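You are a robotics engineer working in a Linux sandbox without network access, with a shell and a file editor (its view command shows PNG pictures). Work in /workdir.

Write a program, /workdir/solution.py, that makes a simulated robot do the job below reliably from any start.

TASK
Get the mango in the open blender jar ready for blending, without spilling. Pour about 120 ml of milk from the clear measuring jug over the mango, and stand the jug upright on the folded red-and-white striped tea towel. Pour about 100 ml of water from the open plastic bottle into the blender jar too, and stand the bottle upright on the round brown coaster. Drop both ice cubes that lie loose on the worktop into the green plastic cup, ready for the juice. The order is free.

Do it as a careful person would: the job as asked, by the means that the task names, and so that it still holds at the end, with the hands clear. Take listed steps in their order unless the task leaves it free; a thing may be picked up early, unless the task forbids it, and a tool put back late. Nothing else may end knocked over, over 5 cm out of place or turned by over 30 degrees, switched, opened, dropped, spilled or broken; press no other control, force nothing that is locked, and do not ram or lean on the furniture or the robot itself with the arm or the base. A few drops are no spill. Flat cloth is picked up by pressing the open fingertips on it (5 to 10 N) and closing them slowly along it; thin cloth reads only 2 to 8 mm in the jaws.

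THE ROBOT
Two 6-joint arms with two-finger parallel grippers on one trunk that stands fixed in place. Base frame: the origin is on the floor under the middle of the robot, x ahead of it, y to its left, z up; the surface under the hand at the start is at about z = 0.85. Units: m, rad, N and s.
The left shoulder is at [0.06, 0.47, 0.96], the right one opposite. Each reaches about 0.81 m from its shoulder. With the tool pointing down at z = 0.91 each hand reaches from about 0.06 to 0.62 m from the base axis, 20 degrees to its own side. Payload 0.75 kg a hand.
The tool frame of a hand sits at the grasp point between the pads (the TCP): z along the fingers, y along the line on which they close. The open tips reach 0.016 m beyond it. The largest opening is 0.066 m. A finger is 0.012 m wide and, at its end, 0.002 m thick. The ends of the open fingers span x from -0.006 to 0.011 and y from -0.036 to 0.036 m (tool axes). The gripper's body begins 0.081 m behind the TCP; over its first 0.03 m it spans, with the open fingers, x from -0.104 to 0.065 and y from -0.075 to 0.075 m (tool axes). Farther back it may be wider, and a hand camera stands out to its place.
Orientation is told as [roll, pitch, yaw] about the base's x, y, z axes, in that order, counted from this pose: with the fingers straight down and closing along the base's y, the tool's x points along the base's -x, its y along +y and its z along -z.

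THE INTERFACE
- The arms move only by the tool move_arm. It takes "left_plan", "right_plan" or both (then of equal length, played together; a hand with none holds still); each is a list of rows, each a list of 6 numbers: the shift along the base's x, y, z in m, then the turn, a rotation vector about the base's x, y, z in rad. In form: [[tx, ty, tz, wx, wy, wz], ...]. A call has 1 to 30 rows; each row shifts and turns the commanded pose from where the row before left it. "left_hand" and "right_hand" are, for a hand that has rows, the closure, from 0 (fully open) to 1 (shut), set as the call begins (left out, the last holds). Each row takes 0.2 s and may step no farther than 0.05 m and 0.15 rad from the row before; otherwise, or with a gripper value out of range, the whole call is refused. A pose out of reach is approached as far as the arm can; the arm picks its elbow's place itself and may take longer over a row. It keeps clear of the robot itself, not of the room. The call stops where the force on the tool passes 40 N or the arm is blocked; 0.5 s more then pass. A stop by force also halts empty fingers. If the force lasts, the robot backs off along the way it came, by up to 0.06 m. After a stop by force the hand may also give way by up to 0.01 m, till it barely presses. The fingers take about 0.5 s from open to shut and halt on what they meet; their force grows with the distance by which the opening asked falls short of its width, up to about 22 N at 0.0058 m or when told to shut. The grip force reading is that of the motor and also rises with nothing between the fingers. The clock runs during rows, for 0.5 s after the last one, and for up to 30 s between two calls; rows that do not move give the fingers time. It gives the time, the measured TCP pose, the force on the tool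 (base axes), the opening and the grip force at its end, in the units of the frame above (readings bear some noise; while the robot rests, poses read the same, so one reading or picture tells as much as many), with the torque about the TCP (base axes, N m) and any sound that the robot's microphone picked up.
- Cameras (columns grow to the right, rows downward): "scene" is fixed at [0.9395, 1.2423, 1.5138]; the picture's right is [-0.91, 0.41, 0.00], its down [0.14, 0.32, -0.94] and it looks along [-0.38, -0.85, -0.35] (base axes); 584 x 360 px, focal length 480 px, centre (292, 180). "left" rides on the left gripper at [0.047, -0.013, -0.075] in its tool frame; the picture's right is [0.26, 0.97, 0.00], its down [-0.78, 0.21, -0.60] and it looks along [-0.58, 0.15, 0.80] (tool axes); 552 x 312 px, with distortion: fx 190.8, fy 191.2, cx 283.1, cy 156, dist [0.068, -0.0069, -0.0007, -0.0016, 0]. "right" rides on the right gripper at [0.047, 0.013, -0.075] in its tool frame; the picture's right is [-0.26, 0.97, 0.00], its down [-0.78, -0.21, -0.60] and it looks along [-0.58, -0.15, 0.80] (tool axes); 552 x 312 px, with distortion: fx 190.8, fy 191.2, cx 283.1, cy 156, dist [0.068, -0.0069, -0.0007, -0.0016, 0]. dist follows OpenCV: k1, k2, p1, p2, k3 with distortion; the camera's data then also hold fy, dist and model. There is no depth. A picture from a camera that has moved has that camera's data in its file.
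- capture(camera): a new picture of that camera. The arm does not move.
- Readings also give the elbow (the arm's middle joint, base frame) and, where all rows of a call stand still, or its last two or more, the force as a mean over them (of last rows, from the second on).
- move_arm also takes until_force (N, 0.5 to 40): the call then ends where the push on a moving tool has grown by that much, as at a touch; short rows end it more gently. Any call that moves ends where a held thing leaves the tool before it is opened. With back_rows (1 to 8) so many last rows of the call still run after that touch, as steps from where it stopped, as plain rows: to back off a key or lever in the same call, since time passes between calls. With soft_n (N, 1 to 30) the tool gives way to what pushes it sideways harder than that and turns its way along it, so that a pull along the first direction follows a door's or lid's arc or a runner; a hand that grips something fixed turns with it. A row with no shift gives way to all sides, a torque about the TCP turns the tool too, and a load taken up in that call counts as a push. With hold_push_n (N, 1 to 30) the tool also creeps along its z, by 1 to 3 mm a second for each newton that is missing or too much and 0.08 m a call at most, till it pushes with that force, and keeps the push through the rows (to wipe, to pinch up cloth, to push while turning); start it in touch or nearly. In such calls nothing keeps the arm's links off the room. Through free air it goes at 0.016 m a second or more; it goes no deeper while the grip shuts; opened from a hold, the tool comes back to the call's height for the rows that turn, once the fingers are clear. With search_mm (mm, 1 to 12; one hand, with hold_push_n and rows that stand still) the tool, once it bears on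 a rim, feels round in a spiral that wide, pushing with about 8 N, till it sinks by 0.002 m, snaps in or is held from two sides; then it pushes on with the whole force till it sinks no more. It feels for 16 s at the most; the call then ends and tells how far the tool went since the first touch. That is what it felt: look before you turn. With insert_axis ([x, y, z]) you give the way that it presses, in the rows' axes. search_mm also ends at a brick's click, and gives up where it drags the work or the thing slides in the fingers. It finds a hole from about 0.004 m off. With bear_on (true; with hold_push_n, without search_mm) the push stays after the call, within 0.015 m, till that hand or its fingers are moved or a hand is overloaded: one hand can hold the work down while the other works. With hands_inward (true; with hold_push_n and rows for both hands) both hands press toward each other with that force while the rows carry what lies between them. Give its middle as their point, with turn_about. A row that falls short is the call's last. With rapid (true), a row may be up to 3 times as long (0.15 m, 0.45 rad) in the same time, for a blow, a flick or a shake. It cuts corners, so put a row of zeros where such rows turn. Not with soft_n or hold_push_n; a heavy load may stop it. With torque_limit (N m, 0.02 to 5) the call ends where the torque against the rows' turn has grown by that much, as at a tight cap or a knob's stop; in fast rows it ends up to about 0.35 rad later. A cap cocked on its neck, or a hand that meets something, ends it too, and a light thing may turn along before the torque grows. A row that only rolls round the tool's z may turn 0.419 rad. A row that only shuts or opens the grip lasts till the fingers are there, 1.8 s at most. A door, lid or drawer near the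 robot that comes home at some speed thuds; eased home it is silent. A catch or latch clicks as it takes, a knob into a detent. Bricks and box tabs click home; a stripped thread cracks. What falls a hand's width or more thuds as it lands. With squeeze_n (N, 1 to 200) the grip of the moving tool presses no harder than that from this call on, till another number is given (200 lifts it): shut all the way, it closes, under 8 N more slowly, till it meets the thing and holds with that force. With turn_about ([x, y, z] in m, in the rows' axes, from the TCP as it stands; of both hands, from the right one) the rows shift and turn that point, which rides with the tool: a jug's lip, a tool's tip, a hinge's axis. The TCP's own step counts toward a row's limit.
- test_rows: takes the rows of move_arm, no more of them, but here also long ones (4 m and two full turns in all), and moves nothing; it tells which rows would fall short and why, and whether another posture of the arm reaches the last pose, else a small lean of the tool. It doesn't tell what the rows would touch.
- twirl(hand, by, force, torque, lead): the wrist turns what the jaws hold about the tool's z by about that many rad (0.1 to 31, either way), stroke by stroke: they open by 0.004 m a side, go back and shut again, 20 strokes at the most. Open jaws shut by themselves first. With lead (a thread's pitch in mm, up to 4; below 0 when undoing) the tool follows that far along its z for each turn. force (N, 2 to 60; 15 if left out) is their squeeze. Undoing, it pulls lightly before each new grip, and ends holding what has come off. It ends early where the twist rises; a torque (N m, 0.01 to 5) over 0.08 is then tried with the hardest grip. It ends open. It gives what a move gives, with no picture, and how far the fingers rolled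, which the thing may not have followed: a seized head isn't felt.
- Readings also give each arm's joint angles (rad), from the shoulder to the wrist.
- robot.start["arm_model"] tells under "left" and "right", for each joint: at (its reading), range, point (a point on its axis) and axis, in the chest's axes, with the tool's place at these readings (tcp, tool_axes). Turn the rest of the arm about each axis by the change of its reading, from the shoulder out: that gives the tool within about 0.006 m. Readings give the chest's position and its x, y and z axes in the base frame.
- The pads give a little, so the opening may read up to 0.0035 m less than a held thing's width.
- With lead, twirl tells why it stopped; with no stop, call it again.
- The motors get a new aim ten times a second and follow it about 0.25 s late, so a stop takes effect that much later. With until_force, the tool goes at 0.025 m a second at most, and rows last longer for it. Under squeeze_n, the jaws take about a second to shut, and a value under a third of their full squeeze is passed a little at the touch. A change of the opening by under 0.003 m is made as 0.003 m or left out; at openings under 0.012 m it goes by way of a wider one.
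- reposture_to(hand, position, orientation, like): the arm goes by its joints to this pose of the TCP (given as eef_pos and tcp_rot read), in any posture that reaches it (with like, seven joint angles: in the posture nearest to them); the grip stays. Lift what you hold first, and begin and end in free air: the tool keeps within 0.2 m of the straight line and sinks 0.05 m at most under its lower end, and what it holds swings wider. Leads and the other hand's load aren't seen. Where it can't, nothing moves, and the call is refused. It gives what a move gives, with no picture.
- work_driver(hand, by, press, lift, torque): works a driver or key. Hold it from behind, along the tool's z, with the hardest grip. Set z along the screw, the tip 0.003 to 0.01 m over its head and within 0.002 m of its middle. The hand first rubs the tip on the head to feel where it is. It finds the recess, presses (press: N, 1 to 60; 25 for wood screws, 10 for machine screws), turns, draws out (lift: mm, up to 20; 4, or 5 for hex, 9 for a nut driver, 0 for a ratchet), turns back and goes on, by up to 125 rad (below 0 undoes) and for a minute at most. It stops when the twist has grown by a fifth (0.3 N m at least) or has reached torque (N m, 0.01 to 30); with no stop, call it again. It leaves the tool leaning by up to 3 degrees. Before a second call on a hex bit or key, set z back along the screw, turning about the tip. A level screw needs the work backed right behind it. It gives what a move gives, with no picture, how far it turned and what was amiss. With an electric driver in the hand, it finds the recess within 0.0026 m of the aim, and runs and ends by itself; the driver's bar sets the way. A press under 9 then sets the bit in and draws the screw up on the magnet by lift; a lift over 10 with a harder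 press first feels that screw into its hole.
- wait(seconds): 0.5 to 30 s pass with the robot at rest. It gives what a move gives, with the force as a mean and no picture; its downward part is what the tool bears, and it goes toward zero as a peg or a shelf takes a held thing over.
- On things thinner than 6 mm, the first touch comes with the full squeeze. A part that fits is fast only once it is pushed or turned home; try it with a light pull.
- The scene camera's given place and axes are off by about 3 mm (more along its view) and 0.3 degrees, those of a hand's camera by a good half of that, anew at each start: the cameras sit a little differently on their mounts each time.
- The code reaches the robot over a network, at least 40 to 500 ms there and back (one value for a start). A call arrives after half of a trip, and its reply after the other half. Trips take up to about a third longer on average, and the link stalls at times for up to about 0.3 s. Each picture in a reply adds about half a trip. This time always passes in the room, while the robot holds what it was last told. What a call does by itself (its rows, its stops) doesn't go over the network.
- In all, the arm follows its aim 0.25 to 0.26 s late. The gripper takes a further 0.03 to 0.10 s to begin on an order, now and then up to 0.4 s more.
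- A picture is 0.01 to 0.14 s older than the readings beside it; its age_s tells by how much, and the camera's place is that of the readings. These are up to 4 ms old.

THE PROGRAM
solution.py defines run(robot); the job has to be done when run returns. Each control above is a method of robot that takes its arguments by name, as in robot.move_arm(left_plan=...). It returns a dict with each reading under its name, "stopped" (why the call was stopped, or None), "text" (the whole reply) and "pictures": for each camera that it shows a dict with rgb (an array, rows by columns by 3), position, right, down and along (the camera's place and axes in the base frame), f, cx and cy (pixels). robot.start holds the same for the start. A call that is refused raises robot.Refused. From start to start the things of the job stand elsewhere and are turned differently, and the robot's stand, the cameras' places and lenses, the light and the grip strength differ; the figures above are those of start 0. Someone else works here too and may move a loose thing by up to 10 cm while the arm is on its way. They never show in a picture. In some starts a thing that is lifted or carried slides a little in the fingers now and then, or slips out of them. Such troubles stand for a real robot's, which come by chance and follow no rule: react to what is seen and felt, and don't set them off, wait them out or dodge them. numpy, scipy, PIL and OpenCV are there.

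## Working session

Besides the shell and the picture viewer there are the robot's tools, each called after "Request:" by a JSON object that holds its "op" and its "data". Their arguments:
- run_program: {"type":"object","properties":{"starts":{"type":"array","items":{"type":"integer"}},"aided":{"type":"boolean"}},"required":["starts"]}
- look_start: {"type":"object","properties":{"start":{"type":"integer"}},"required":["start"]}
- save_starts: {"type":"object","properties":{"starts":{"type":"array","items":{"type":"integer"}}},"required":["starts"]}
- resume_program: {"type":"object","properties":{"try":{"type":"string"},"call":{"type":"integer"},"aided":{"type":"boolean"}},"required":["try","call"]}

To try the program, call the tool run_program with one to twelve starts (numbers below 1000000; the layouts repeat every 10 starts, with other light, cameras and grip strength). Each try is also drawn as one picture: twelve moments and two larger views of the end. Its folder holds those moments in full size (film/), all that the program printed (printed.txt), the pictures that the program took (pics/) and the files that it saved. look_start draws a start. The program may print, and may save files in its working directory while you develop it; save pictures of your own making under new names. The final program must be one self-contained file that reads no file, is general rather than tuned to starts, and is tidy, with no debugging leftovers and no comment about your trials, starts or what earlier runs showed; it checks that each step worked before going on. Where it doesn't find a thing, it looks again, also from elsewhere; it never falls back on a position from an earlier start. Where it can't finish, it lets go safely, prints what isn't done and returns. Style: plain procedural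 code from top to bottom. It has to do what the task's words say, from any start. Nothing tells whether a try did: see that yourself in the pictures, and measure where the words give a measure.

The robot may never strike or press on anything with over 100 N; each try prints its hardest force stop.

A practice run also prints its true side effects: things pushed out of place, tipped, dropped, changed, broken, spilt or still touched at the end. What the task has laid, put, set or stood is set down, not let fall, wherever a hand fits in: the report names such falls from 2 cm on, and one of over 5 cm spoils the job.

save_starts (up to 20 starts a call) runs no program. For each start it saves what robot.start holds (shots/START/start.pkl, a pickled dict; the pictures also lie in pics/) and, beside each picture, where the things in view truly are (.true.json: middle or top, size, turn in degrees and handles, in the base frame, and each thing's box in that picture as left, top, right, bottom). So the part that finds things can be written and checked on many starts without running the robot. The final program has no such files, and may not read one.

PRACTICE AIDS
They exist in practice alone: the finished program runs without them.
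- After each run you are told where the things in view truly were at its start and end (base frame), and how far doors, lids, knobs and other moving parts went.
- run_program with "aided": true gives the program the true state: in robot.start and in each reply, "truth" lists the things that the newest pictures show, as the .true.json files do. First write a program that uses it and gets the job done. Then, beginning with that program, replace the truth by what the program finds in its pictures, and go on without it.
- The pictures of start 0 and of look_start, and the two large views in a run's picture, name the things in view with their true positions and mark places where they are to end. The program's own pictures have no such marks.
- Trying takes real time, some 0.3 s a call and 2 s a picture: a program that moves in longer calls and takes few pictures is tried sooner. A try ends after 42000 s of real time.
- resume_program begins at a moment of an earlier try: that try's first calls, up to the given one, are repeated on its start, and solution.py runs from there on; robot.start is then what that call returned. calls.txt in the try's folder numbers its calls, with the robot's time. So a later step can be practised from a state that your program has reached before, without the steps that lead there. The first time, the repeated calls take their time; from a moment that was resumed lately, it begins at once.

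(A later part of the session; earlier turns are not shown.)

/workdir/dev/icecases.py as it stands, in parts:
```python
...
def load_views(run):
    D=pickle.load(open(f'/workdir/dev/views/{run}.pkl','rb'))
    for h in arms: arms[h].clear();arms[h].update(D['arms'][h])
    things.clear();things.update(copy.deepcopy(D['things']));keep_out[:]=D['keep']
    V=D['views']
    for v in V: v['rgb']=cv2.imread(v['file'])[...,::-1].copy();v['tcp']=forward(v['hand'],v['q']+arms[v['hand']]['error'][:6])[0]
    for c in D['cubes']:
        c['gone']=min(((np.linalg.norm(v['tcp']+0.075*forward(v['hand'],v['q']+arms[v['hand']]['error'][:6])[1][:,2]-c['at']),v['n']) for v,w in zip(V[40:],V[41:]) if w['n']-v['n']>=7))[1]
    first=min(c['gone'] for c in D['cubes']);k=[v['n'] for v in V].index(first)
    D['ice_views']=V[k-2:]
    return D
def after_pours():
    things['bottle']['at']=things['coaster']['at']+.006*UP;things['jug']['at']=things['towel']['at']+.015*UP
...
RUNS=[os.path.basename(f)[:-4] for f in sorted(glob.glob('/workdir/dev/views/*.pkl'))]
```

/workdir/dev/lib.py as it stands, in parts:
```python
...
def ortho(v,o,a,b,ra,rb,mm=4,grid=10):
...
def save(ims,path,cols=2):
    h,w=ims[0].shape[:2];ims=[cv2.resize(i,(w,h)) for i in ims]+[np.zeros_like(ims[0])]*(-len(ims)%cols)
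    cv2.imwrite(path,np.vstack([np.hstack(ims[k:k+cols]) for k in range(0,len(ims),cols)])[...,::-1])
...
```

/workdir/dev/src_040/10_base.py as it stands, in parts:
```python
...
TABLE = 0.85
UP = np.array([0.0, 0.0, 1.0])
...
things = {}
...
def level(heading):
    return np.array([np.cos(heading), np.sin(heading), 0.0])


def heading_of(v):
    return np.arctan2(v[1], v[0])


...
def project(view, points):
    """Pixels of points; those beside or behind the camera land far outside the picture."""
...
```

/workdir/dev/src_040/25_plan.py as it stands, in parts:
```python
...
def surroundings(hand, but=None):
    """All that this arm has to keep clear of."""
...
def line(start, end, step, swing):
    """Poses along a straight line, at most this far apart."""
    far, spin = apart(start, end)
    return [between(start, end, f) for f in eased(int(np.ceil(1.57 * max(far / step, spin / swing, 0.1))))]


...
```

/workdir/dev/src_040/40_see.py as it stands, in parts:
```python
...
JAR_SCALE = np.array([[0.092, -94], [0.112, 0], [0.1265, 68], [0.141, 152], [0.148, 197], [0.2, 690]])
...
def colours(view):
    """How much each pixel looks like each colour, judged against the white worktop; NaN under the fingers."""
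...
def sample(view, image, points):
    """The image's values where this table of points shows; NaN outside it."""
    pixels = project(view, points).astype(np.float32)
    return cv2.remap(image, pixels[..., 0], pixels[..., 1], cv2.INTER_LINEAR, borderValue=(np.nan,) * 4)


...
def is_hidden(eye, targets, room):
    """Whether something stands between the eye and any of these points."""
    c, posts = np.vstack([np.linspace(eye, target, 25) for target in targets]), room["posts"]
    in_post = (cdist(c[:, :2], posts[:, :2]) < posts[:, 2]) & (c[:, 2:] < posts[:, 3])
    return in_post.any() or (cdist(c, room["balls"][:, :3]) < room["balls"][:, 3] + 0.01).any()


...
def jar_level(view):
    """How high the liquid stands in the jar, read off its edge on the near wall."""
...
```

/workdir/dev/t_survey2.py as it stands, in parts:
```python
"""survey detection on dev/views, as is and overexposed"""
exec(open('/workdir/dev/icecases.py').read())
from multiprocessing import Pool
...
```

Request:
{"op": "run_program", "data": {"starts": [64,70,71,72,73,74,75,76,77,78,79]}}

```text
start 64: the program ran to its end; ended at 399 s after 294 calls; force stops 0; side effects: none; picture: runs/041_start64/film.png
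truly, at the start (base frame, m): measuring jug middle [0.358, -0.237, 0.922], turned 97.0 degrees; blender jar middle [0.53, -0.024, 0.966], turned -90.0 degrees; folded tea towel middle [0.583, -0.259, 0.858], turned 158.0 degrees; water bottle middle [0.446, 0.186, 0.956], turned 44.0 degrees; coaster middle [0.377, 0.353, 0.853], turned 87.0 degrees; plastic cup middle [0.334, -0.065, 0.9], turned 106.0 degrees; ice cube middle [0.293, 0.191, 0.861], turned 111.0 degrees; tea strainer middle [0.4, -0.5, 0.874], turned -90.0 degrees; spoon middle [0.34, 0.7, 0.859], turned -90.0 degrees; drinking glass middle [0.59, -0.47, 0.912], turned -50.0 degrees; drinking glass middle [0.6, -0.6, 0.912], turned -30.0 degrees
truly, at the end (base frame, m): measuring jug middle [0.572, -0.237, 0.939], turned 140.0 degrees; blender jar middle [0.53, -0.024, 0.966], turned -90.0 degrees; folded tea towel middle [0.586, -0.262, 0.858], turned 159.0 degrees; water bottle middle [0.374, 0.352, 0.962], turned 0.0 degrees; coaster middle [0.377, 0.353, 0.853], turned 87.0 degrees; plastic cup middle [0.333, -0.065, 0.9], turned 106.0 degrees; tea strainer middle [0.4, -0.5, 0.874], turned -90.0 degrees; drinking glass middle [0.59, -0.47, 0.912], turned -50.0 degrees; drinking glass middle [0.6, -0.6, 0.912], turned -30.0 degrees
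truly, parts that move: blender speed dial turns from 0 (shut) to 120 (open) degrees: 0 at the start, 0 to 0 on the way, 0 at the end; drive coupling turns from 0 (shut) to 360 (open) degrees: -0 at the start, -0 to -0 on the way, -0 at the end; pulse button slides from 0 (shut) to 3 (open) mm: -0 at the start, -0 to -0 on the way, -0 at the end; top counter drawer slides from 0 (shut) to 475 (open) mm: 0 at the start, 0 to 0 on the way, 0 at the end; safety pin slides from 0 (shut) to 5 (open) mm: -0 at the start, -0 to -0 on the way, -0 at the end; left counter cupboard door turns from 0 (shut) to 108 (open) degrees: 0 at the start, 0 to 0 on the way, 0 at the end
Poured 97 ml of water.
Poured 122 ml of milk.
Done.

start 70: the program ran to its end; ended at 472 s after 296 calls; force stops 0; side effects: none; picture: runs/041_start70/film.png
truly, at the start (base frame, m): measuring jug middle [0.304, -0.139, 0.922], turned 98.0 degrees; blender jar middle [0.48, 0.076, 0.966], turned -90.0 degrees; folded tea towel middle [0.611, -0.185, 0.858], turned 92.0 degrees; water bottle middle [0.462, 0.243, 0.956], turned 5.0 degrees; coaster middle [0.423, 0.491, 0.853], turned 80.0 degrees; plastic cup middle [0.305, 0.044, 0.9], turned 18.0 degrees; ice cube middle [0.285, 0.258, 0.861], turned 46.0 degrees; tea strainer middle [0.35, -0.4, 0.874], turned -90.0 degrees; drinking glass middle [0.55, -0.5, 0.912], turned -30.0 degrees; drinking glass middle [0.54, -0.37, 0.912], turned -50.0 degrees; spoon middle [0.29, 0.8, 0.859], turned -90.0 degrees; mango middle [0.618, 0.448, 0.883], turned -28.0 degrees; mango piece middle [0.485, 0.12, 0.989], turned -16.0 degrees; mango piece middle [0.456, 0.115, 0.952], turned -101.0 degrees
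truly, at the end (base frame, m): measuring jug middle [0.607, -0.166, 0.939], turned 111.0 degrees; blender jar middle [0.48, 0.076, 0.966], turned -90.0 degrees; folded tea towel middle [0.609, -0.192, 0.858], turned 93.0 degrees; water bottle middle [0.423, 0.493, 0.962], turned 115.0 degrees; coaster middle [0.423, 0.491, 0.853], turned 79.0 degrees; ice cube middle [0.305, 0.048, 0.887], turned 160.0 degrees; plastic cup middle [0.305, 0.044, 0.9], turned 18.0 degrees; tea strainer middle [0.35, -0.4, 0.874], turned -90.0 degrees; drinking glass middle [0.55, -0.5, 0.912], turned -30.0 degrees; drinking glass middle [0.54, -0.37, 0.912], turned -50.0 degrees; mango middle [0.618, 0.448, 0.883], turned -28.0 degrees; mango piece middle [0.485, 0.12, 0.989], turned -15.0 degrees
truly, parts that move: blender speed dial turns from 0 (shut) to 120 (open) degrees: 0 at the start, 0 to 0 on the way, 0 at the end; drive coupling turns from 0 (shut) to 360 (open) degrees: -0 at the start, -0 to -0 on the way, -0 at the end; pulse button slides from 0 (shut) to 3 (open) mm: -0 at the start, -0 to -0 on the way, -0 at the end; safety pin slides from 0 (shut) to 5 (open) mm: -0 at the start, -0 to -0 on the way, -0 at the end; top counter drawer slides from 0 (shut) to 475 (open) mm: 0 at the start, 0 to 0 on the way, 0 at the end; left counter cupboard door turns from 0 (shut) to 108 (open) degrees: 0 at the start, 0 to 0 on the way, 0 at the end
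Poured 104 ml of water.
Poured 121 ml of milk.
Done.

start 71: the program ran to its end; ended at 383 s after 276 calls; force stops 0; side effects: none; picture: runs/041_start71/film.png
truly, at the start (base frame, m): measuring jug middle [0.281, -0.243, 0.922], turned 84.0 degrees; blender jar middle [0.48, 0.026, 0.966], turned -90.0 degrees; folded tea towel middle [0.629, -0.236, 0.858], turned -174.0 degrees; water bottle middle [0.368, 0.204, 0.956], turned -117.0 degrees; coaster middle [0.353, 0.357, 0.853], turned 163.0 degrees; plastic cup middle [0.26, 0.033, 0.9], turned -3.0 degrees; tea strainer middle [0.35, -0.45, 0.874], turned -90.0 degrees; drinking glass middle [0.54, -0.42, 0.912], turned -50.0 degrees; drinking glass middle [0.55, -0.55, 0.912], turned -30.0 degrees; spoon middle [0.29, 0.75, 0.859], turned -90.0 degrees; mango middle [0.618, 0.398, 0.883], turned -28.0 degrees; mango middle [0.65, 0.477, 0.884], turned -20.0 degrees
truly, at the end (base frame, m): measuring jug middle [0.604, -0.237, 0.939], turned 140.0 degrees; blender jar middle [0.48, 0.026, 0.966], turned -90.0 degrees; folded tea towel middle [0.634, -0.238, 0.858], turned -172.0 degrees; water bottle middle [0.345, 0.353, 0.962], turned -60.0 degrees; coaster middle [0.353, 0.357, 0.853], turned 163.0 degrees; plastic cup middle [0.26, 0.034, 0.9], turned -3.0 degrees; tea strainer middle [0.35, -0.45, 0.874], turned -90.0 degrees; drinking glass middle [0.54, -0.42, 0.912], turned -50.0 degrees; drinking glass middle [0.55, -0.55, 0.912], turned -30.0 degrees; mango middle [0.618, 0.398, 0.883], turned -28.0 degrees; mango middle [0.65, 0.477, 0.884], turned -20.0 degrees
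truly, parts that move: blender speed dial turns from 0 (shut) to 120 (open) degrees: 0 at the start, 0 to 0 on the way, 0 at the end; drive coupling turns from 0 (shut) to 360 (open) degrees: -0 at the start, -0 to -0 on the way, -0 at the end; pulse button slides from 0 (shut) to 3 (open) mm: -0 at the start, -0 to -0 on the way, -0 at the end; safety pin slides from 0 (shut) to 5 (open) mm: -0 at the start, -0 to -0 on the way, -0 at the end; top counter drawer slides from 0 (shut) to 475 (open) mm: 0 at the start, 0 to 0 on the way, 0 at the end; left counter cupboard door turns from 0 (shut) to 108 (open) degrees: 0 at the start, 0 to 0 on the way, 0 at the end
Poured 95 ml of water.
Poured 117 ml of milk.
Done.

start 72: the program ran to its end; ended at 422 s after 308 calls; force stops 0; side effects: none; picture: runs/041_start72/film.png
truly, at the start (base frame, m): measuring jug middle [0.317, -0.246, 0.922], turned 158.0 degrees; blender jar middle [0.48, -0.024, 0.966], turned -90.0 degrees; folded tea towel middle [0.563, -0.227, 0.858], turned 100.0 degrees; water bottle middle [0.422, 0.174, 0.956], turned 18.0 degrees; coaster middle [0.334, 0.359, 0.853], turned -72.0 degrees; plastic cup middle [0.352, -0.067, 0.9], turned 172.0 degrees; tea strainer middle [0.35, -0.5, 0.874], turned -90.0 degrees; drinking glass middle [0.54, -0.47, 0.912], turned -50.0 degrees; spoon middle [0.29, 0.7, 0.859], turned -90.0 degrees; drinking glass middle [0.55, -0.6, 0.912], turned -30.0 degrees; mango middle [0.618, 0.348, 0.883], turned -28.0 degrees
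truly, at the end (base frame, m): measuring jug middle [0.547, -0.209, 0.939], turned 160.0 degrees; blender jar middle [0.48, -0.024, 0.966], turned -90.0 degrees; folded tea towel middle [0.566, -0.228, 0.858], turned 101.0 degrees; water bottle middle [0.335, 0.36, 0.962], turned -22.0 degrees; coaster middle [0.334, 0.359, 0.853], turned -72.0 degrees; plastic cup middle [0.351, -0.066, 0.9], turned 172.0 degrees; tea strainer middle [0.35, -0.5, 0.874], turned -90.0 degrees; drinking glass middle [0.54, -0.47, 0.912], turned -50.0 degrees; drinking glass middle [0.55, -0.6, 0.912], turned -30.0 degrees; mango middle [0.618, 0.348, 0.883], turned -28.0 degrees
truly, parts that move: blender speed dial turns from 0 (shut) to 120 (open) degrees: 0 at the start, 0 to 0 on the way, 0 at the end; pulse button slides from 0 (shut) to 3 (open) mm: -0 at the start, -0 to -0 on the way, -0 at the end; drive coupling turns from 0 (shut) to 360 (open) degrees: -0 at the start, -0 to -0 on the way, -0 at the end; safety pin slides from 0 (shut) to 5 (open) mm: -0 at the start, -0 to -0 on the way, -0 at the end; left counter cupboard door turns from 0 (shut) to 108 (open) degrees: 0 at the start, 0 to 0 on the way, 0 at the end
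Poured 104 ml of water.
Poured 119 ml of milk.
Done.

start 73: the program ran to its end; ended at 474 s after 311 calls; force stops 0; side effects: none; picture: runs/041_start73/film.png
truly, at the start (base frame, m): measuring jug middle [0.322, -0.177, 0.922], turned -31.0 degrees; blender jar middle [0.48, 0.026, 0.966], turned -90.0 degrees; folded tea towel middle [0.636, -0.227, 0.858], turned -28.0 degrees; water bottle middle [0.413, 0.212, 0.956], turned 171.0 degrees; coaster middle [0.401, 0.352, 0.853], turned -44.0 degrees; plastic cup middle [0.263, 0.0, 0.9], turned 11.0 degrees; tea strainer middle [0.35, -0.45, 0.874], turned -90.0 degrees; drinking glass middle [0.54, -0.42, 0.912], turned -50.0 degrees; drinking glass middle [0.55, -0.55, 0.912], turned -30.0 degrees; spoon middle [0.29, 0.75, 0.859], turned -90.0 degrees; mango middle [0.618, 0.398, 0.883], turned -28.0 degrees; mango middle [0.65, 0.477, 0.884], turned -20.0 degrees
truly, at the end (base frame, m): measuring jug middle [0.624, -0.24, 0.939], turned -116.0 degrees; blender jar middle [0.48, 0.026, 0.966], turned -90.0 degrees; folded tea towel middle [0.637, -0.223, 0.858], turned -29.0 degrees; water bottle middle [0.401, 0.357, 0.962], turned -99.0 degrees; coaster middle [0.401, 0.352, 0.853], turned -44.0 degrees; plastic cup middle [0.264, 0.002, 0.9], turned 11.0 degrees; tea strainer middle [0.35, -0.45, 0.874], turned -90.0 degrees; drinking glass middle [0.54, -0.42, 0.912], turned -50.0 degrees; drinking glass middle [0.55, -0.55, 0.912], turned -30.0 degrees; mango middle [0.618, 0.398, 0.883], turned -28.0 degrees; mango middle [0.65, 0.477, 0.884], turned -20.0 degrees
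truly, parts that move: blender speed dial turns from 0 (shut) to 120 (open) degrees: 0 at the start, 0 to 0 on the way, 0 at the end; drive coupling turns from 0 (shut) to 360 (open) degrees: -0 at the start, -0 to -0 on the way, -0 at the end; pulse button slides from 0 (shut) to 3 (open) mm: -0 at the start, -0 to -0 on the way, -0 at the end; safety pin slides from 0 (shut) to 5 (open) mm: -0 at the start, -0 to -0 on the way, -0 at the end
Poured 99 ml of water.
Poured 119 ml of milk.
Done.

start 74: the program ran to its end; ended at 421 s after 302 calls; force stops 0; side effects: none; picture: runs/041_start74/film.png
truly, at the start (base frame, m): measuring jug middle [0.358, -0.237, 0.922], turned 97.0 degrees; blender jar middle [0.53, -0.024, 0.966], turned -90.0 degrees; folded tea towel middle [0.583, -0.259, 0.858], turned 158.0 degrees; water bottle middle [0.446, 0.186, 0.956], turned 44.0 degrees; coaster middle [0.377, 0.353, 0.853], turned 87.0 degrees; plastic cup middle [0.334, -0.065, 0.9], turned 106.0 degrees; ice cube middle [0.293, 0.191, 0.861], turned 111.0 degrees; tea strainer middle [0.4, -0.5, 0.874], turned -90.0 degrees; spoon middle [0.34, 0.7, 0.859], turned -90.0 degrees; drinking glass middle [0.59, -0.47, 0.912], turned -50.0 degrees; drinking glass middle [0.6, -0.6, 0.912], turned -30.0 degrees
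truly, at the end (base frame, m): measuring jug middle [0.582, -0.235, 0.939], turned 103.0 degrees; blender jar middle [0.53, -0.024, 0.966], turned -90.0 degrees; folded tea towel middle [0.583, -0.267, 0.858], turned 158.0 degrees; water bottle middle [0.379, 0.356, 0.962], turned 134.0 degrees; coaster middle [0.377, 0.353, 0.853], turned 87.0 degrees; plastic cup middle [0.335, -0.066, 0.9], turned 106.0 degrees; tea strainer middle [0.4, -0.5, 0.874], turned -90.0 degrees; drinking glass middle [0.59, -0.47, 0.912], turned -50.0 degrees; drinking glass middle [0.6, -0.6, 0.912], turned -30.0 degrees
truly, parts that move: blender speed dial turns from 0 (shut) to 120 (open) degrees: 0 at the start, 0 to 0 on the way, 0 at the end; pulse button slides from 0 (shut) to 3 (open) mm: -0 at the start, -0 to -0 on the way, -0 at the end; drive coupling turns from 0 (shut) to 360 (open) degrees: -0 at the start, -0 to -0 on the way, -0 at the end; safety pin slides from 0 (shut) to 5 (open) mm: -0 at the start, -0 to -0 on the way, -0 at the end; left counter cupboard door turns from 0 (shut) to 108 (open) degrees: 0 at the start, 0 to 0 on the way, 0 at the end
Poured 99 ml of water.
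Poured 116 ml of milk.
Done.

start 75: the program ran to its end; ended at 433 s after 295 calls; force stops 0; side effects: none; picture: runs/041_start75/film.png
truly, at the start (base frame, m): measuring jug middle [0.349, -0.271, 0.922], turned -40.0 degrees; blender jar middle [0.48, -0.024, 0.966], turned -90.0 degrees; folded tea towel middle [0.637, -0.223, 0.858], turned 90.0 degrees; water bottle middle [0.395, 0.132, 0.956], turned 179.0 degrees; coaster middle [0.383, 0.294, 0.853], turned 97.0 degrees; plastic cup middle [0.268, -0.092, 0.9], turned 55.0 degrees; ice cube middle [0.382, -0.035, 0.861], turned 164.0 degrees; tea strainer middle [0.35, -0.5, 0.874], turned -90.0 degrees; drinking glass middle [0.54, -0.47, 0.912], turned -50.0 degrees; spoon middle [0.29, 0.7, 0.859], turned -90.0 degrees; drinking glass middle [0.55, -0.6, 0.912], turned -30.0 degrees; mango middle [0.618, 0.348, 0.883], turned -28.0 degrees; mango middle [0.65, 0.427, 0.884], turned -20.0 degrees
truly, at the end (base frame, m): measuring jug middle [0.636, -0.239, 0.939], turned -107.0 degrees; blender jar middle [0.48, -0.024, 0.966], turned -90.0 degrees; folded tea towel middle [0.639, -0.22, 0.858], turned 89.0 degrees; water bottle middle [0.384, 0.296, 0.962], turned -111.0 degrees; coaster middle [0.383, 0.294, 0.853], turned 97.0 degrees; plastic cup middle [0.268, -0.094, 0.9], turned 56.0 degrees; ice cube middle [0.279, -0.099, 0.865], turned 71.0 degrees; tea strainer middle [0.35, -0.5, 0.874], turned -90.0 degrees; drinking glass middle [0.54, -0.47, 0.912], turned -50.0 degrees; drinking glass middle [0.55, -0.6, 0.912], turned -30.0 degrees; mango middle [0.618, 0.348, 0.883], turned -28.0 degrees; mango middle [0.65, 0.427, 0.884], turned -20.0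 degrees
truly, parts that move: blender speed dial turns from 0 (shut) to 120 (open) degrees: 0 at the start, 0 to 0 on the way, 0 at the end; drive coupling turns from 0 (shut) to 360 (open) degrees: -0 at the start, -0 to -0 on the way, -0 at the end; pulse button slides from 0 (shut) to 3 (open) mm: -0 at the start, -0 to -0 on the way, -0 at the end; safety pin slides from 0 (shut) to 5 (open) mm: -0 at the start, -0 to -0 on the way, -0 at the end
Poured 100 ml of water.
Poured 119 ml of milk.
Done.

start 76: the program ran to its end; ended at 402 s after 297 calls; force stops 0; side effects: none; picture: runs/041_start76/film.png
truly, at the start (base frame, m): measuring jug middle [0.367, -0.157, 0.922], turned 173.0 degrees; blender jar middle [0.53, 0.026, 0.966], turned -90.0 degrees; folded tea towel middle [0.689, -0.245, 0.858], turned 175.0 degrees; water bottle middle [0.359, 0.315, 0.956], turned 171.0 degrees; coaster middle [0.47, 0.32, 0.853], turned -90.0 degrees; ice cube middle [0.32, 0.214, 0.861], turned -107.0 degrees; plastic cup middle [0.341, 0.027, 0.9], turned -77.0 degrees; ice cube middle [0.405, 0.213, 0.861], turned 173.0 degrees; tea strainer middle [0.4, -0.45, 0.874], turned -90.0 degrees; drinking glass middle [0.59, -0.42, 0.912], turned -50.0 degrees; spoon middle [0.34, 0.75, 0.859], turned -90.0 degrees; drinking glass middle [0.6, -0.55, 0.912], turned -30.0 degrees
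truly, at the end (base frame, m): measuring jug middle [0.689, -0.229, 0.939], turned 99.0 degrees; blender jar middle [0.53, 0.026, 0.966], turned -90.0 degrees; folded tea towel middle [0.69, -0.254, 0.858], turned 175.0 degrees; water bottle middle [0.469, 0.32, 0.962], turned 151.0 degrees; coaster middle [0.47, 0.32, 0.853], turned -90.0 degrees; plastic cup middle [0.343, 0.025, 0.9], turned -77.0 degrees; ice cube middle [0.345, 0.014, 0.865], turned 162.0 degrees; tea strainer middle [0.4, -0.45, 0.874], turned -90.0 degrees; drinking glass middle [0.59, -0.42, 0.912], turned -50.0 degrees; drinking glass middle [0.6, -0.55, 0.912], turned -30.0 degrees
truly, parts that move: blender speed dial turns from 0 (shut) to 120 (open) degrees: 0 at the start, 0 to 0 on the way, 0 at the end; drive coupling turns from 0 (shut) to 360 (open) degrees: -0 at the start, -0 to -0 on the way, -0 at the end; pulse button slides from 0 (shut) to 3 (open) mm: -0 at the start, -0 to -0 on the way, -0 at the end; safety pin slides from 0 (shut) to 5 (open) mm: -0 at the start, -0 to -0 on the way, -0 at the end
Poured 100 ml of water.
Poured 115 ml of milk.
Done.

start 77: the program ran to its end; ended at 465 s after 290 calls; force stops 0; side effects: none; picture: runs/041_start77/film.png
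truly, at the start (base frame, m): measuring jug middle [0.352, -0.216, 0.922], turned 130.0 degrees; blender jar middle [0.53, 0.026, 0.966], turned -90.0 degrees; folded tea towel middle [0.661, -0.212, 0.858], turned 98.0 degrees; water bottle middle [0.338, 0.222, 0.956], turned -136.0 degrees; coaster middle [0.413, 0.404, 0.853], turned 92.0 degrees; ice cube middle [0.359, 0.084, 0.861], turned 13.0 degrees; plastic cup middle [0.392, -0.016, 0.9], turned -178.0 degrees; tea strainer middle [0.4, -0.45, 0.874], turned -90.0 degrees; spoon middle [0.34, 0.75, 0.859], turned -90.0 degrees; drinking glass middle [0.59, -0.42, 0.912], turned -50.0 degrees; drinking glass middle [0.6, -0.55, 0.912], turned -30.0 degrees
truly, at the end (base frame, m): measuring jug middle [0.644, -0.203, 0.939], turned 148.0 degrees; blender jar middle [0.53, 0.026, 0.966], turned -90.0 degrees; folded tea towel middle [0.663, -0.214, 0.858], turned 99.0 degrees; water bottle middle [0.412, 0.403, 0.962], turned -75.0 degrees; coaster middle [0.413, 0.404, 0.853], turned 92.0 degrees; ice cube middle [0.402, -0.02, 0.865], turned 67.0 degrees; plastic cup middle [0.392, -0.016, 0.9], turned -178.0 degrees; tea strainer middle [0.4, -0.45, 0.874], turned -90.0 degrees; spoon middle [0.34, 0.75, 0.859], turned -90.0 degrees; drinking glass middle [0.59, -0.42, 0.912], turned -50.0 degrees; drinking glass middle [0.6, -0.55, 0.912], turned -30.0 degrees
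truly, parts that move: blender speed dial turns from 0 (shut) to 120 (open) degrees: 0 at the start, 0 to 0 on the way, 0 at the end; drive coupling turns from 0 (shut) to 360 (open) degrees: -0 at the start, -0 to -0 on the way, -0 at the end; pulse button slides from 0 (shut) to 3 (open) mm: -0 at the start, -0 to -0 on the way, -0 at the end; top counter drawer slides from 0 (shut) to 475 (open) mm: 0 at the start, 0 to 0 on the way, 0 at the end; left counter cupboard door turns from 0 (shut) to 108 (open) degrees: 0 at the start, 0 to 0 on the way, 0 at the end
Poured 99 ml of water.
Poured 119 ml of milk.
Done.

start 78: the program ran to its end; ended at 446 s after 292 calls; force stops 0; side effects: none; picture: runs/041_start78/film.png
truly, at the start (base frame, m): measuring jug middle [0.313, -0.346, 0.922], turned -9.0 degrees; blender jar middle [0.48, -0.074, 0.966], turned -90.0 degrees; folded tea towel middle [0.613, -0.318, 0.858], turned -159.0 degrees; water bottle middle [0.391, 0.158, 0.956], turned 136.0 degrees; coaster middle [0.408, 0.344, 0.853], turned -21.0 degrees; plastic cup middle [0.319, -0.079, 0.9], turned -109.0 degrees; tea strainer middle [0.35, -0.55, 0.874], turned -90.0 degrees; spoon middle [0.29, 0.65, 0.859], turned -90.0 degrees; drinking glass middle [0.54, -0.52, 0.912], turned -50.0 degrees; drinking glass middle [0.55, -0.65, 0.912], turned -30.0 degrees; mango piece middle [0.586, 0.649, 0.867], turned -60.0 degrees
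truly, at the end (base frame, m): measuring jug middle [0.592, -0.34, 0.939], turned -117.0 degrees; blender jar middle [0.48, -0.074, 0.966], turned -90.0 degrees; folded tea towel middle [0.615, -0.316, 0.858], turned -159.0 degrees; water bottle middle [0.411, 0.347, 0.962], turned -143.0 degrees; coaster middle [0.408, 0.344, 0.853], turned -21.0 degrees; plastic cup middle [0.32, -0.081, 0.9], turned -109.0 degrees; tea strainer middle [0.35, -0.55, 0.874], turned -90.0 degrees; spoon middle [0.29, 0.65, 0.859], turned -90.0 degrees; drinking glass middle [0.54, -0.52, 0.912], turned -50.0 degrees; drinking glass middle [0.55, -0.65, 0.912], turned -30.0 degrees
truly, parts that move: blender speed dial turns from 0 (shut) to 120 (open) degrees: 0 at the start, 0 to 0 on the way, 0 at the end; pulse button slides from 0 (shut) to 3 (open) mm: -0 at the start, -0 to -0 on the way, -0 at the end; drive coupling turns from 0 (shut) to 360 (open) degrees: -0 at the start, -0 to -0 on the way, -0 at the end; safety pin slides from 0 (shut) to 5 (open) mm: -0 at the start, -0 to -0 on the way, -0 at the end; top counter drawer slides from 0 (shut) to 475 (open) mm: 0 at the start, 0 to 0 on the way, 0 at the end; left counter cupboard door turns from 0 (shut) to 108 (open) degrees: 0 at the start, 0 to 0 on the way, 0 at the end
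Poured 101 ml of water.
Poured 113 ml of milk.
Done.

start 79: the program ran to its end; ended at 417 s after 297 calls; force stops 0; side effects: none; picture: runs/041_start79/film.png
truly, at the start (base frame, m): measuring jug middle [0.328, -0.222, 0.922], turned 124.0 degrees; blender jar middle [0.48, 0.026, 0.966], turned -90.0 degrees; folded tea towel middle [0.567, -0.239, 0.858], turned -94.0 degrees; water bottle middle [0.283, 0.34, 0.956], turned -97.0 degrees; coaster middle [0.417, 0.383, 0.853], turned 173.0 degrees; ice cube middle [0.348, 0.246, 0.861], turned 176.0 degrees; plastic cup middle [0.287, 0.022, 0.9], turned 137.0 degrees; ice cube middle [0.379, 0.197, 0.861], turned 45.0 degrees; tea strainer middle [0.35, -0.45, 0.874], turned -90.0 degrees; drinking glass middle [0.54, -0.42, 0.912], turned -50.0 degrees; drinking glass middle [0.55, -0.55, 0.912], turned -30.0 degrees; spoon middle [0.29, 0.75, 0.859], turned -90.0 degrees; mango middle [0.618, 0.398, 0.883], turned -28.0 degrees; mango middle [0.65, 0.477, 0.884], turned -20.0 degrees
truly, at the end (base frame, m): measuring jug middle [0.566, -0.219, 0.939], turned 104.0 degrees; blender jar middle [0.48, 0.026, 0.966], turned -90.0 degrees; folded tea towel middle [0.564, -0.251, 0.858], turned -93.0 degrees; water bottle middle [0.422, 0.384, 0.962], turned -77.0 degrees; coaster middle [0.417, 0.383, 0.853], turned 173.0 degrees; ice cube middle [0.295, 0.014, 0.865], turned 138.0 degrees; plastic cup middle [0.287, 0.022, 0.9], turned 137.0 degrees; tea strainer middle [0.35, -0.45, 0.874], turned -90.0 degrees; drinking glass middle [0.54, -0.42, 0.912], turned -50.0 degrees; drinking glass middle [0.55, -0.55, 0.912], turned -30.0 degrees; spoon middle [0.29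, 0.75, 0.859], turned -90.0 degrees; mango middle [0.618, 0.398, 0.883], turned -28.0 degrees
truly, parts that move: blender speed dial turns from 0 (shut) to 120 (open) degrees: 0 at the start, 0 to 0 on the way, 0 at the end; drive coupling turns from 0 (shut) to 360 (open) degrees: -0 at the start, -0 to -0 on the way, -0 at the end; pulse button slides from 0 (shut) to 3 (open) mm: -0 at the start, -0 to -0 on the way, -0 at the end; top counter drawer slides from 0 (shut) to 475 (open) mm: 0 at the start, 0 to 0 on the way, 0 at the end; safety pin slides from 0 (shut) to 5 (open) mm: -0 at the start, -0 to -0 on the way, -0 at the end
Poured 99 ml of water.
Poured 122 ml of milk.
Done.
```

```bash
cd /workdir && md5sum solution.py runs/041_start7[09]/solution.py && ls runs | grep -E '^04' | tr '\n' ' ' && python3 - <<'E'
import glob,os,cv2,numpy as np
rows=[]
for s in [64]+list(range(70,80)):
    P=sorted(glob.glob(f'runs/041_start{s}/pics/*.png'))[-14:]
    N=[int(os.path.basename(p)[:3]) for p in P]
    gaps=[k for k in range(len(P)-1) if N[k+1]-N[k]>=8][-4:]
    print(s,N,[N[k] for k in gaps])
    row=[]
    for k in (gaps[1],gaps[1]+1,gaps[3],gaps[3]+1):
        im=cv2.imread(P[k])[0:190,185:385].copy()
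        im=(255*(im/255)**.75).astype(np.uint8)
        cv2.putText(im,f'{s}/{N[k]}',(3,13),0,.45,(0,0,255));row.append(im)
    rows.append(np.hstack(row))
rows.append(np.zeros_like(rows[0]))
cv2.imwrite('/tmp/ice041.png',np.vstack([np.hstack(rows[k:k+2]) for k in range(0,12,2)]))
E
```

```text
e887bda25031c5864dc5359f3f8079b9  solution.py
e887bda25031c5864dc5359f3f8079b9  runs/041_start70/solution.py
e887bda25031c5864dc5359f3f8079b9  runs/041_start79/solution.py
041_start64 041_start70 041_start71 041_start72 041_start73 041_start74 041_start75 041_start76 041_start77 041_start78 041_start79 64 [211, 213, 226, 256, 259, 261, 263, 277, 293, 295, 297, 301, 314, 329] [263, 277, 301, 314]
70 [220, 222, 231, 264, 267, 270, 272, 282, 298, 300, 302, 304, 315, 333] [272, 282, 304, 315]
71 [207, 210, 217, 244, 248, 250, 252, 265, 278, 280, 282, 284, 295, 310] [252, 265, 284, 295]
72 [238, 272, 274, 276, 279, 291, 304, 306, 308, 311, 324, 340, 342, 344] [279, 291, 311, 324]
73 [230, 232, 240, 270, 274, 276, 278, 291, 309, 311, 313, 317, 333, 349] [278, 291, 317, 333]
74 [219, 222, 233, 266, 270, 272, 274, 284, 297, 299, 301, 304, 318, 337] [274, 284, 304, 318]
75 [220, 222, 230, 256, 258, 260, 263, 279, 295, 298, 300, 304, 317, 332] [263, 279, 304, 317]
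76 [215, 218, 226, 259, 262, 264, 266, 277, 298, 301, 303, 305, 316, 331] [266, 277, 305, 316]
77 [210, 212, 222, 254, 258, 260, 263, 275, 292, 294, 296, 298, 311, 327] [263, 275, 298, 311]
78 [214, 217, 224, 255, 260, 262, 264, 278, 294, 297, 299, 301, 313, 326] [264, 278, 301, 313]
79 [214, 217, 231, 262, 265, 267, 269, 284, 299, 301, 303, 305, 317, 333] [269, 284, 305, 317]
```

View /tmp/ice041.png

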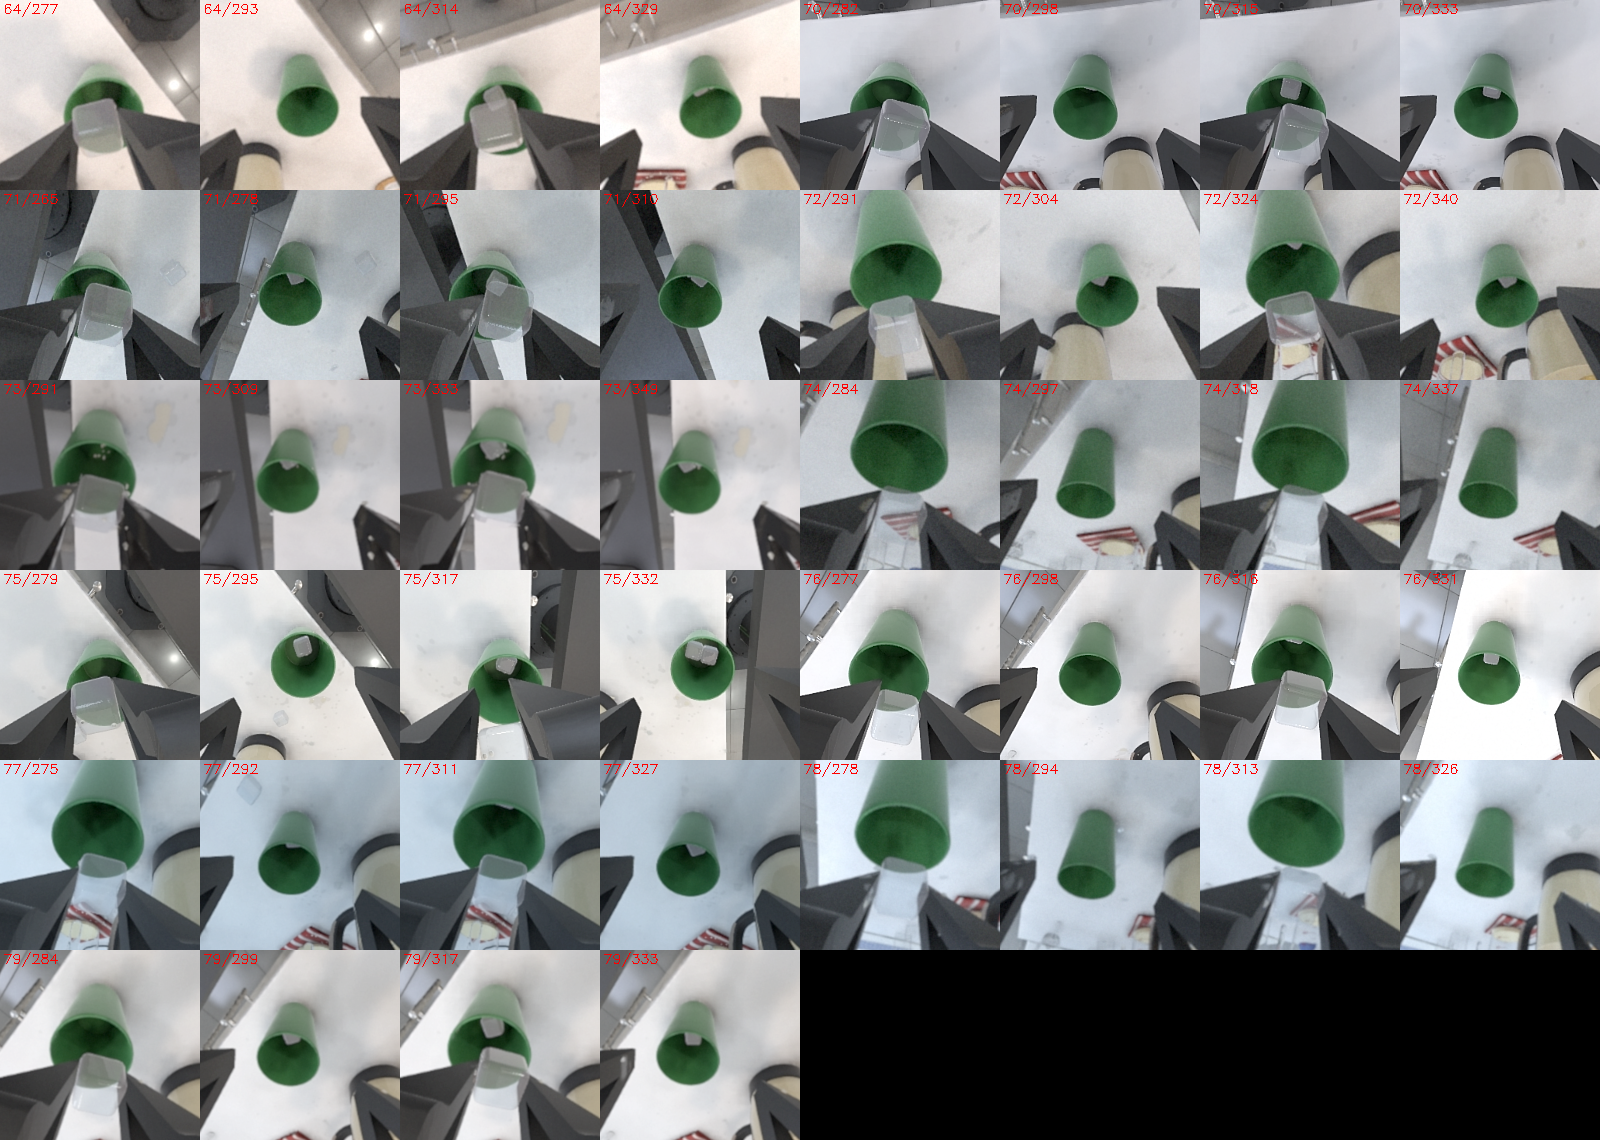

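Request:
{"op": "save_starts", "data": {"starts": [70,71,72,73,74,75,76,77,78,79]}}

```text
shots/70: start.pkl, pics/000_scene.true.json, pics/000_right.true.json, pics/000_left.true.json
shots/71: start.pkl, pics/000_scene.true.json, pics/000_right.true.json, pics/000_left.true.json
shots/72: start.pkl, pics/000_scene.true.json, pics/000_right.true.json, pics/000_left.true.json
shots/73: start.pkl, pics/000_scene.true.json, pics/000_right.true.json, pics/000_left.true.json
shots/74: start.pkl, pics/000_scene.true.json, pics/000_right.true.json, pics/000_left.true.json
shots/75: start.pkl, pics/000_scene.true.json, pics/000_right.true.json, pics/000_left.true.json
shots/76: start.pkl, pics/000_scene.true.json, pics/000_right.true.json, pics/000_left.true.json
shots/77: start.pkl, pics/000_scene.true.json, pics/000_right.true.json, pics/000_left.true.json
shots/78: start.pkl, pics/000_scene.true.json, pics/000_right.true.json, pics/000_left.true.json
shots/79: start.pkl, pics/000_scene.true.json, pics/000_right.true.json, pics/000_left.true.json
```

View /workdir/runs/041_start74/film.png

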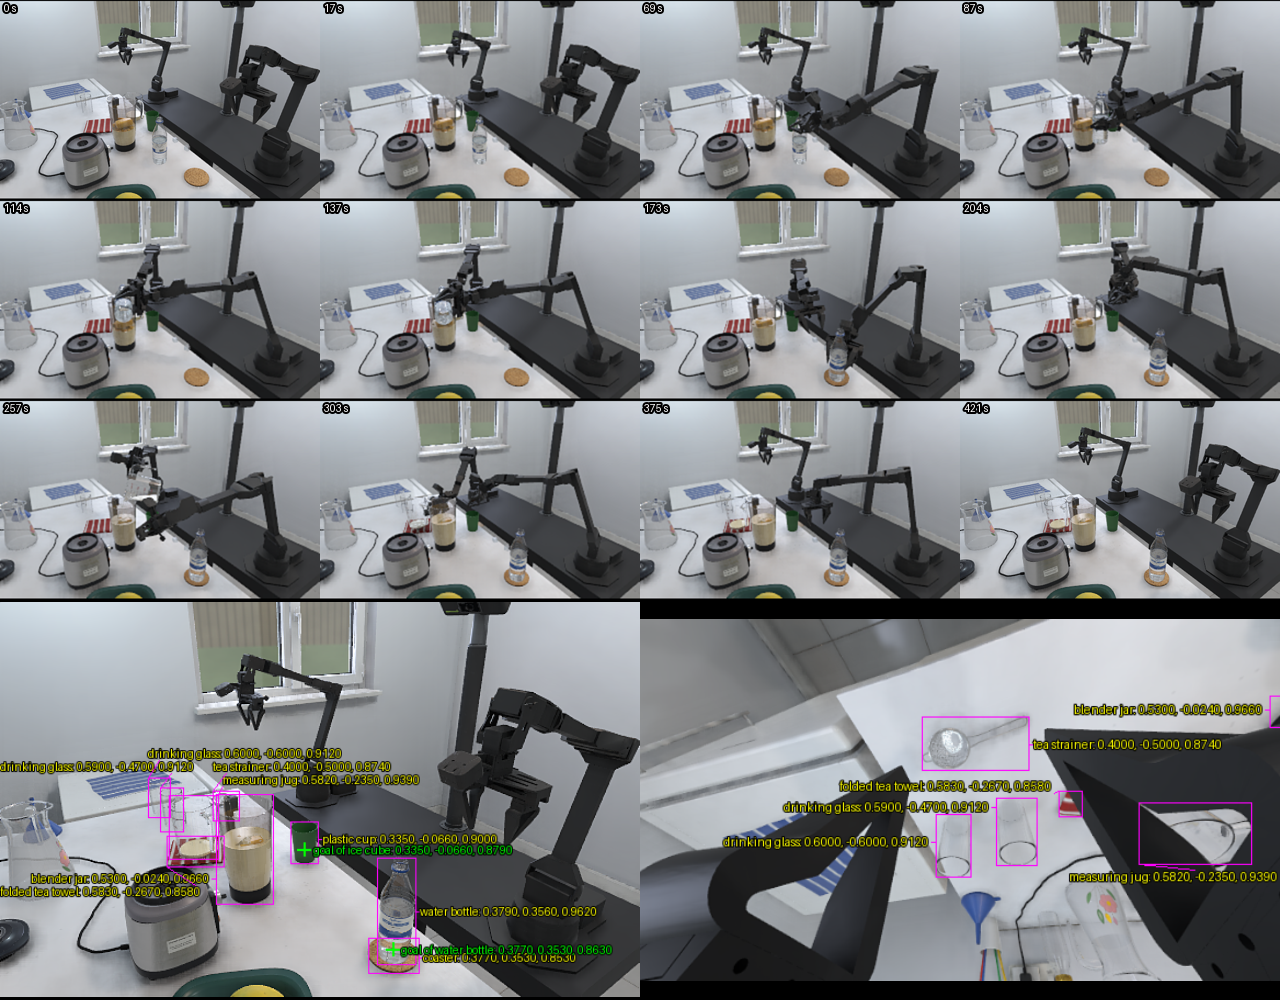

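```bash
cd /workdir; python3 dev/viewdata.py '041*' > /dev/null; cat > dev/puddles.py <<'E'
"""top-down mosaic of the worktop round the jar after the pours: puddles.py PREFIX"""
exec(open('/workdir/dev/icecases.py').read())
ims=[]
for run in RUNS:
    if not any(run.startswith(a) for a in sys.argv[1:]): continue
    D=load_views(run);after_pours();at=things['jar']['at']
    xs,ys=np.arange(.09,-.27,-.001),np.arange(.21,-.19,-.001)
    P=at+np.stack(np.broadcast_arrays(xs[:,None],ys[None],0),-1);room=surroundings('left');room['balls']=np.zeros((1,4))
    best=np.zeros(P.shape[:2]);im=np.zeros((*best.shape,3),np.uint8)
    for v in D['ice_views']:
        u=project(v,P).astype(np.float32);ok=np.isfinite(sample(v,colours(v)['light'],P))
        hid=np.array([[is_hidden(v['t'],[p],room) for p in row[::8]] for row in P[::8]],np.float32)
        ok&=cv2.resize(hid,best.shape[::-1])<.1
        px=cv2.remap(v['rgb'],u[...,0],u[...,1],cv2.INTER_CUBIC).astype(np.float32)
        ok&=np.nan_to_num(sample(v,colours(v)['light'],P),nan=-9)>-.6
        if ok.sum()<500: continue
        px*=200/np.median(px[ok],0);w=ok*(v['t'][2]-TABLE)/np.linalg.norm(P-v['t'],axis=2)**3
        m=w>best;im[m]=np.clip((px[m]-200)*1.6+205,0,255);best[m]=w[m]
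    cv2.putText(im,run[-2:],(3,14),0,.5,(255,0,0));cv2.line(im,(30,10),(80,10),(255,0,0),2);ims.append(im)
save(ims,'/tmp/pud.png',4)
E
python3 dev/puddles.py 041 038_start53
```

```text
(no output)
```

View /tmp/pud.png

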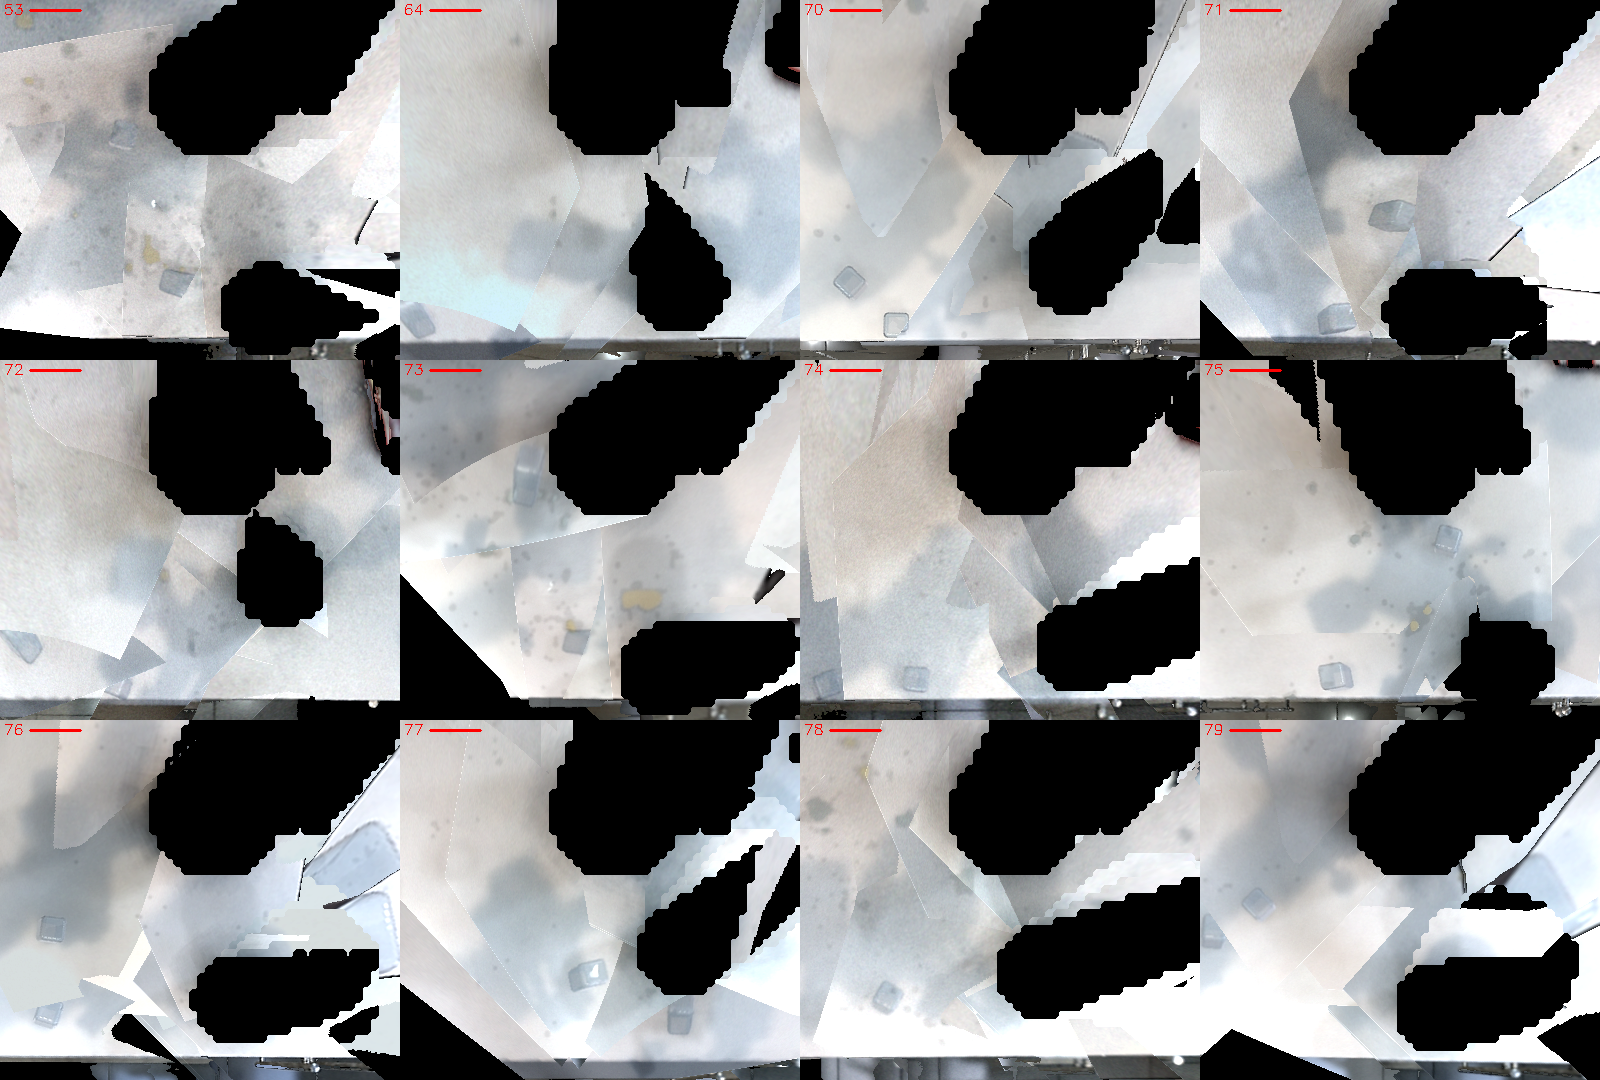

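```bash
cd /workdir; cat > /tmp/q1.py <<'E'
exec(open('/workdir/dev/icecases.py').read())
ims=[]
for run in sys.argv[1:]:
    D=load_views(run);at=things['jar']['at'];V=[v for v in D['views'] if v['hand']=='left' and v['n']>120]
    t=max(V,key=lambda v:sum(np.linalg.norm(v['t']-w['t'])<.002 for w in V))['t'];V=[v for v in V if np.linalg.norm(v['t']-t)<.002]
    ml=np.array([np.interp(jar_level(v),*JAR_SCALE.T) for v in V]);ml-=ml[0];print(run,'eye',(t-at).round(2),ml.round())
    k0=max(np.argmax(ml>3)-1,0)
    for k in np.linspace(k0,len(V)-3,8).round().astype(int):
        a=level(heading_of(at-t)-np.pi/2)
        im=ortho(V[k],at,a,UP,(-100,100),(110,370),mm=1,grid=0);cv2.putText(im,'%s/%d %.0fml'%(run[-2:],V[k]['n'],ml[k]),(3,14),0,.45,(255,0,0));ims.append(im)
save(ims,'/tmp/q1.png',8)
E
python3 /tmp/q1.py 041_start73 038_start53 041_start78 041_start76
```

```text
041_start73 eye [-0.14  0.14  0.18] [  0.  -0.   0.   0.   0.   1.   0.   0.  18.  49.  74.  87.  94. 101. 106. 113. 116. 118. 117.]
038_start53 eye [-0.13  0.14  0.18] [  0.  -0.  -1.  -0.  -1.  -0.  -0.   7.  23.  64.  82.  92. 100. 108. 111. 116. 119. 121.]
041_start78 eye [-0.08  0.18  0.15] [  0.   1.   2.   1.   0.   1.   4.   9.  42.  78.  89.  93. 100. 114. 117. 116.]
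041_start76 eye [-0.01  0.23  0.23] [  0.   0.  -1.  -2.  -2.  -2.  -3.  -3.  -2.  19.  54.  75.  82.  92. 102. 104. 109. 112. 112.]
```

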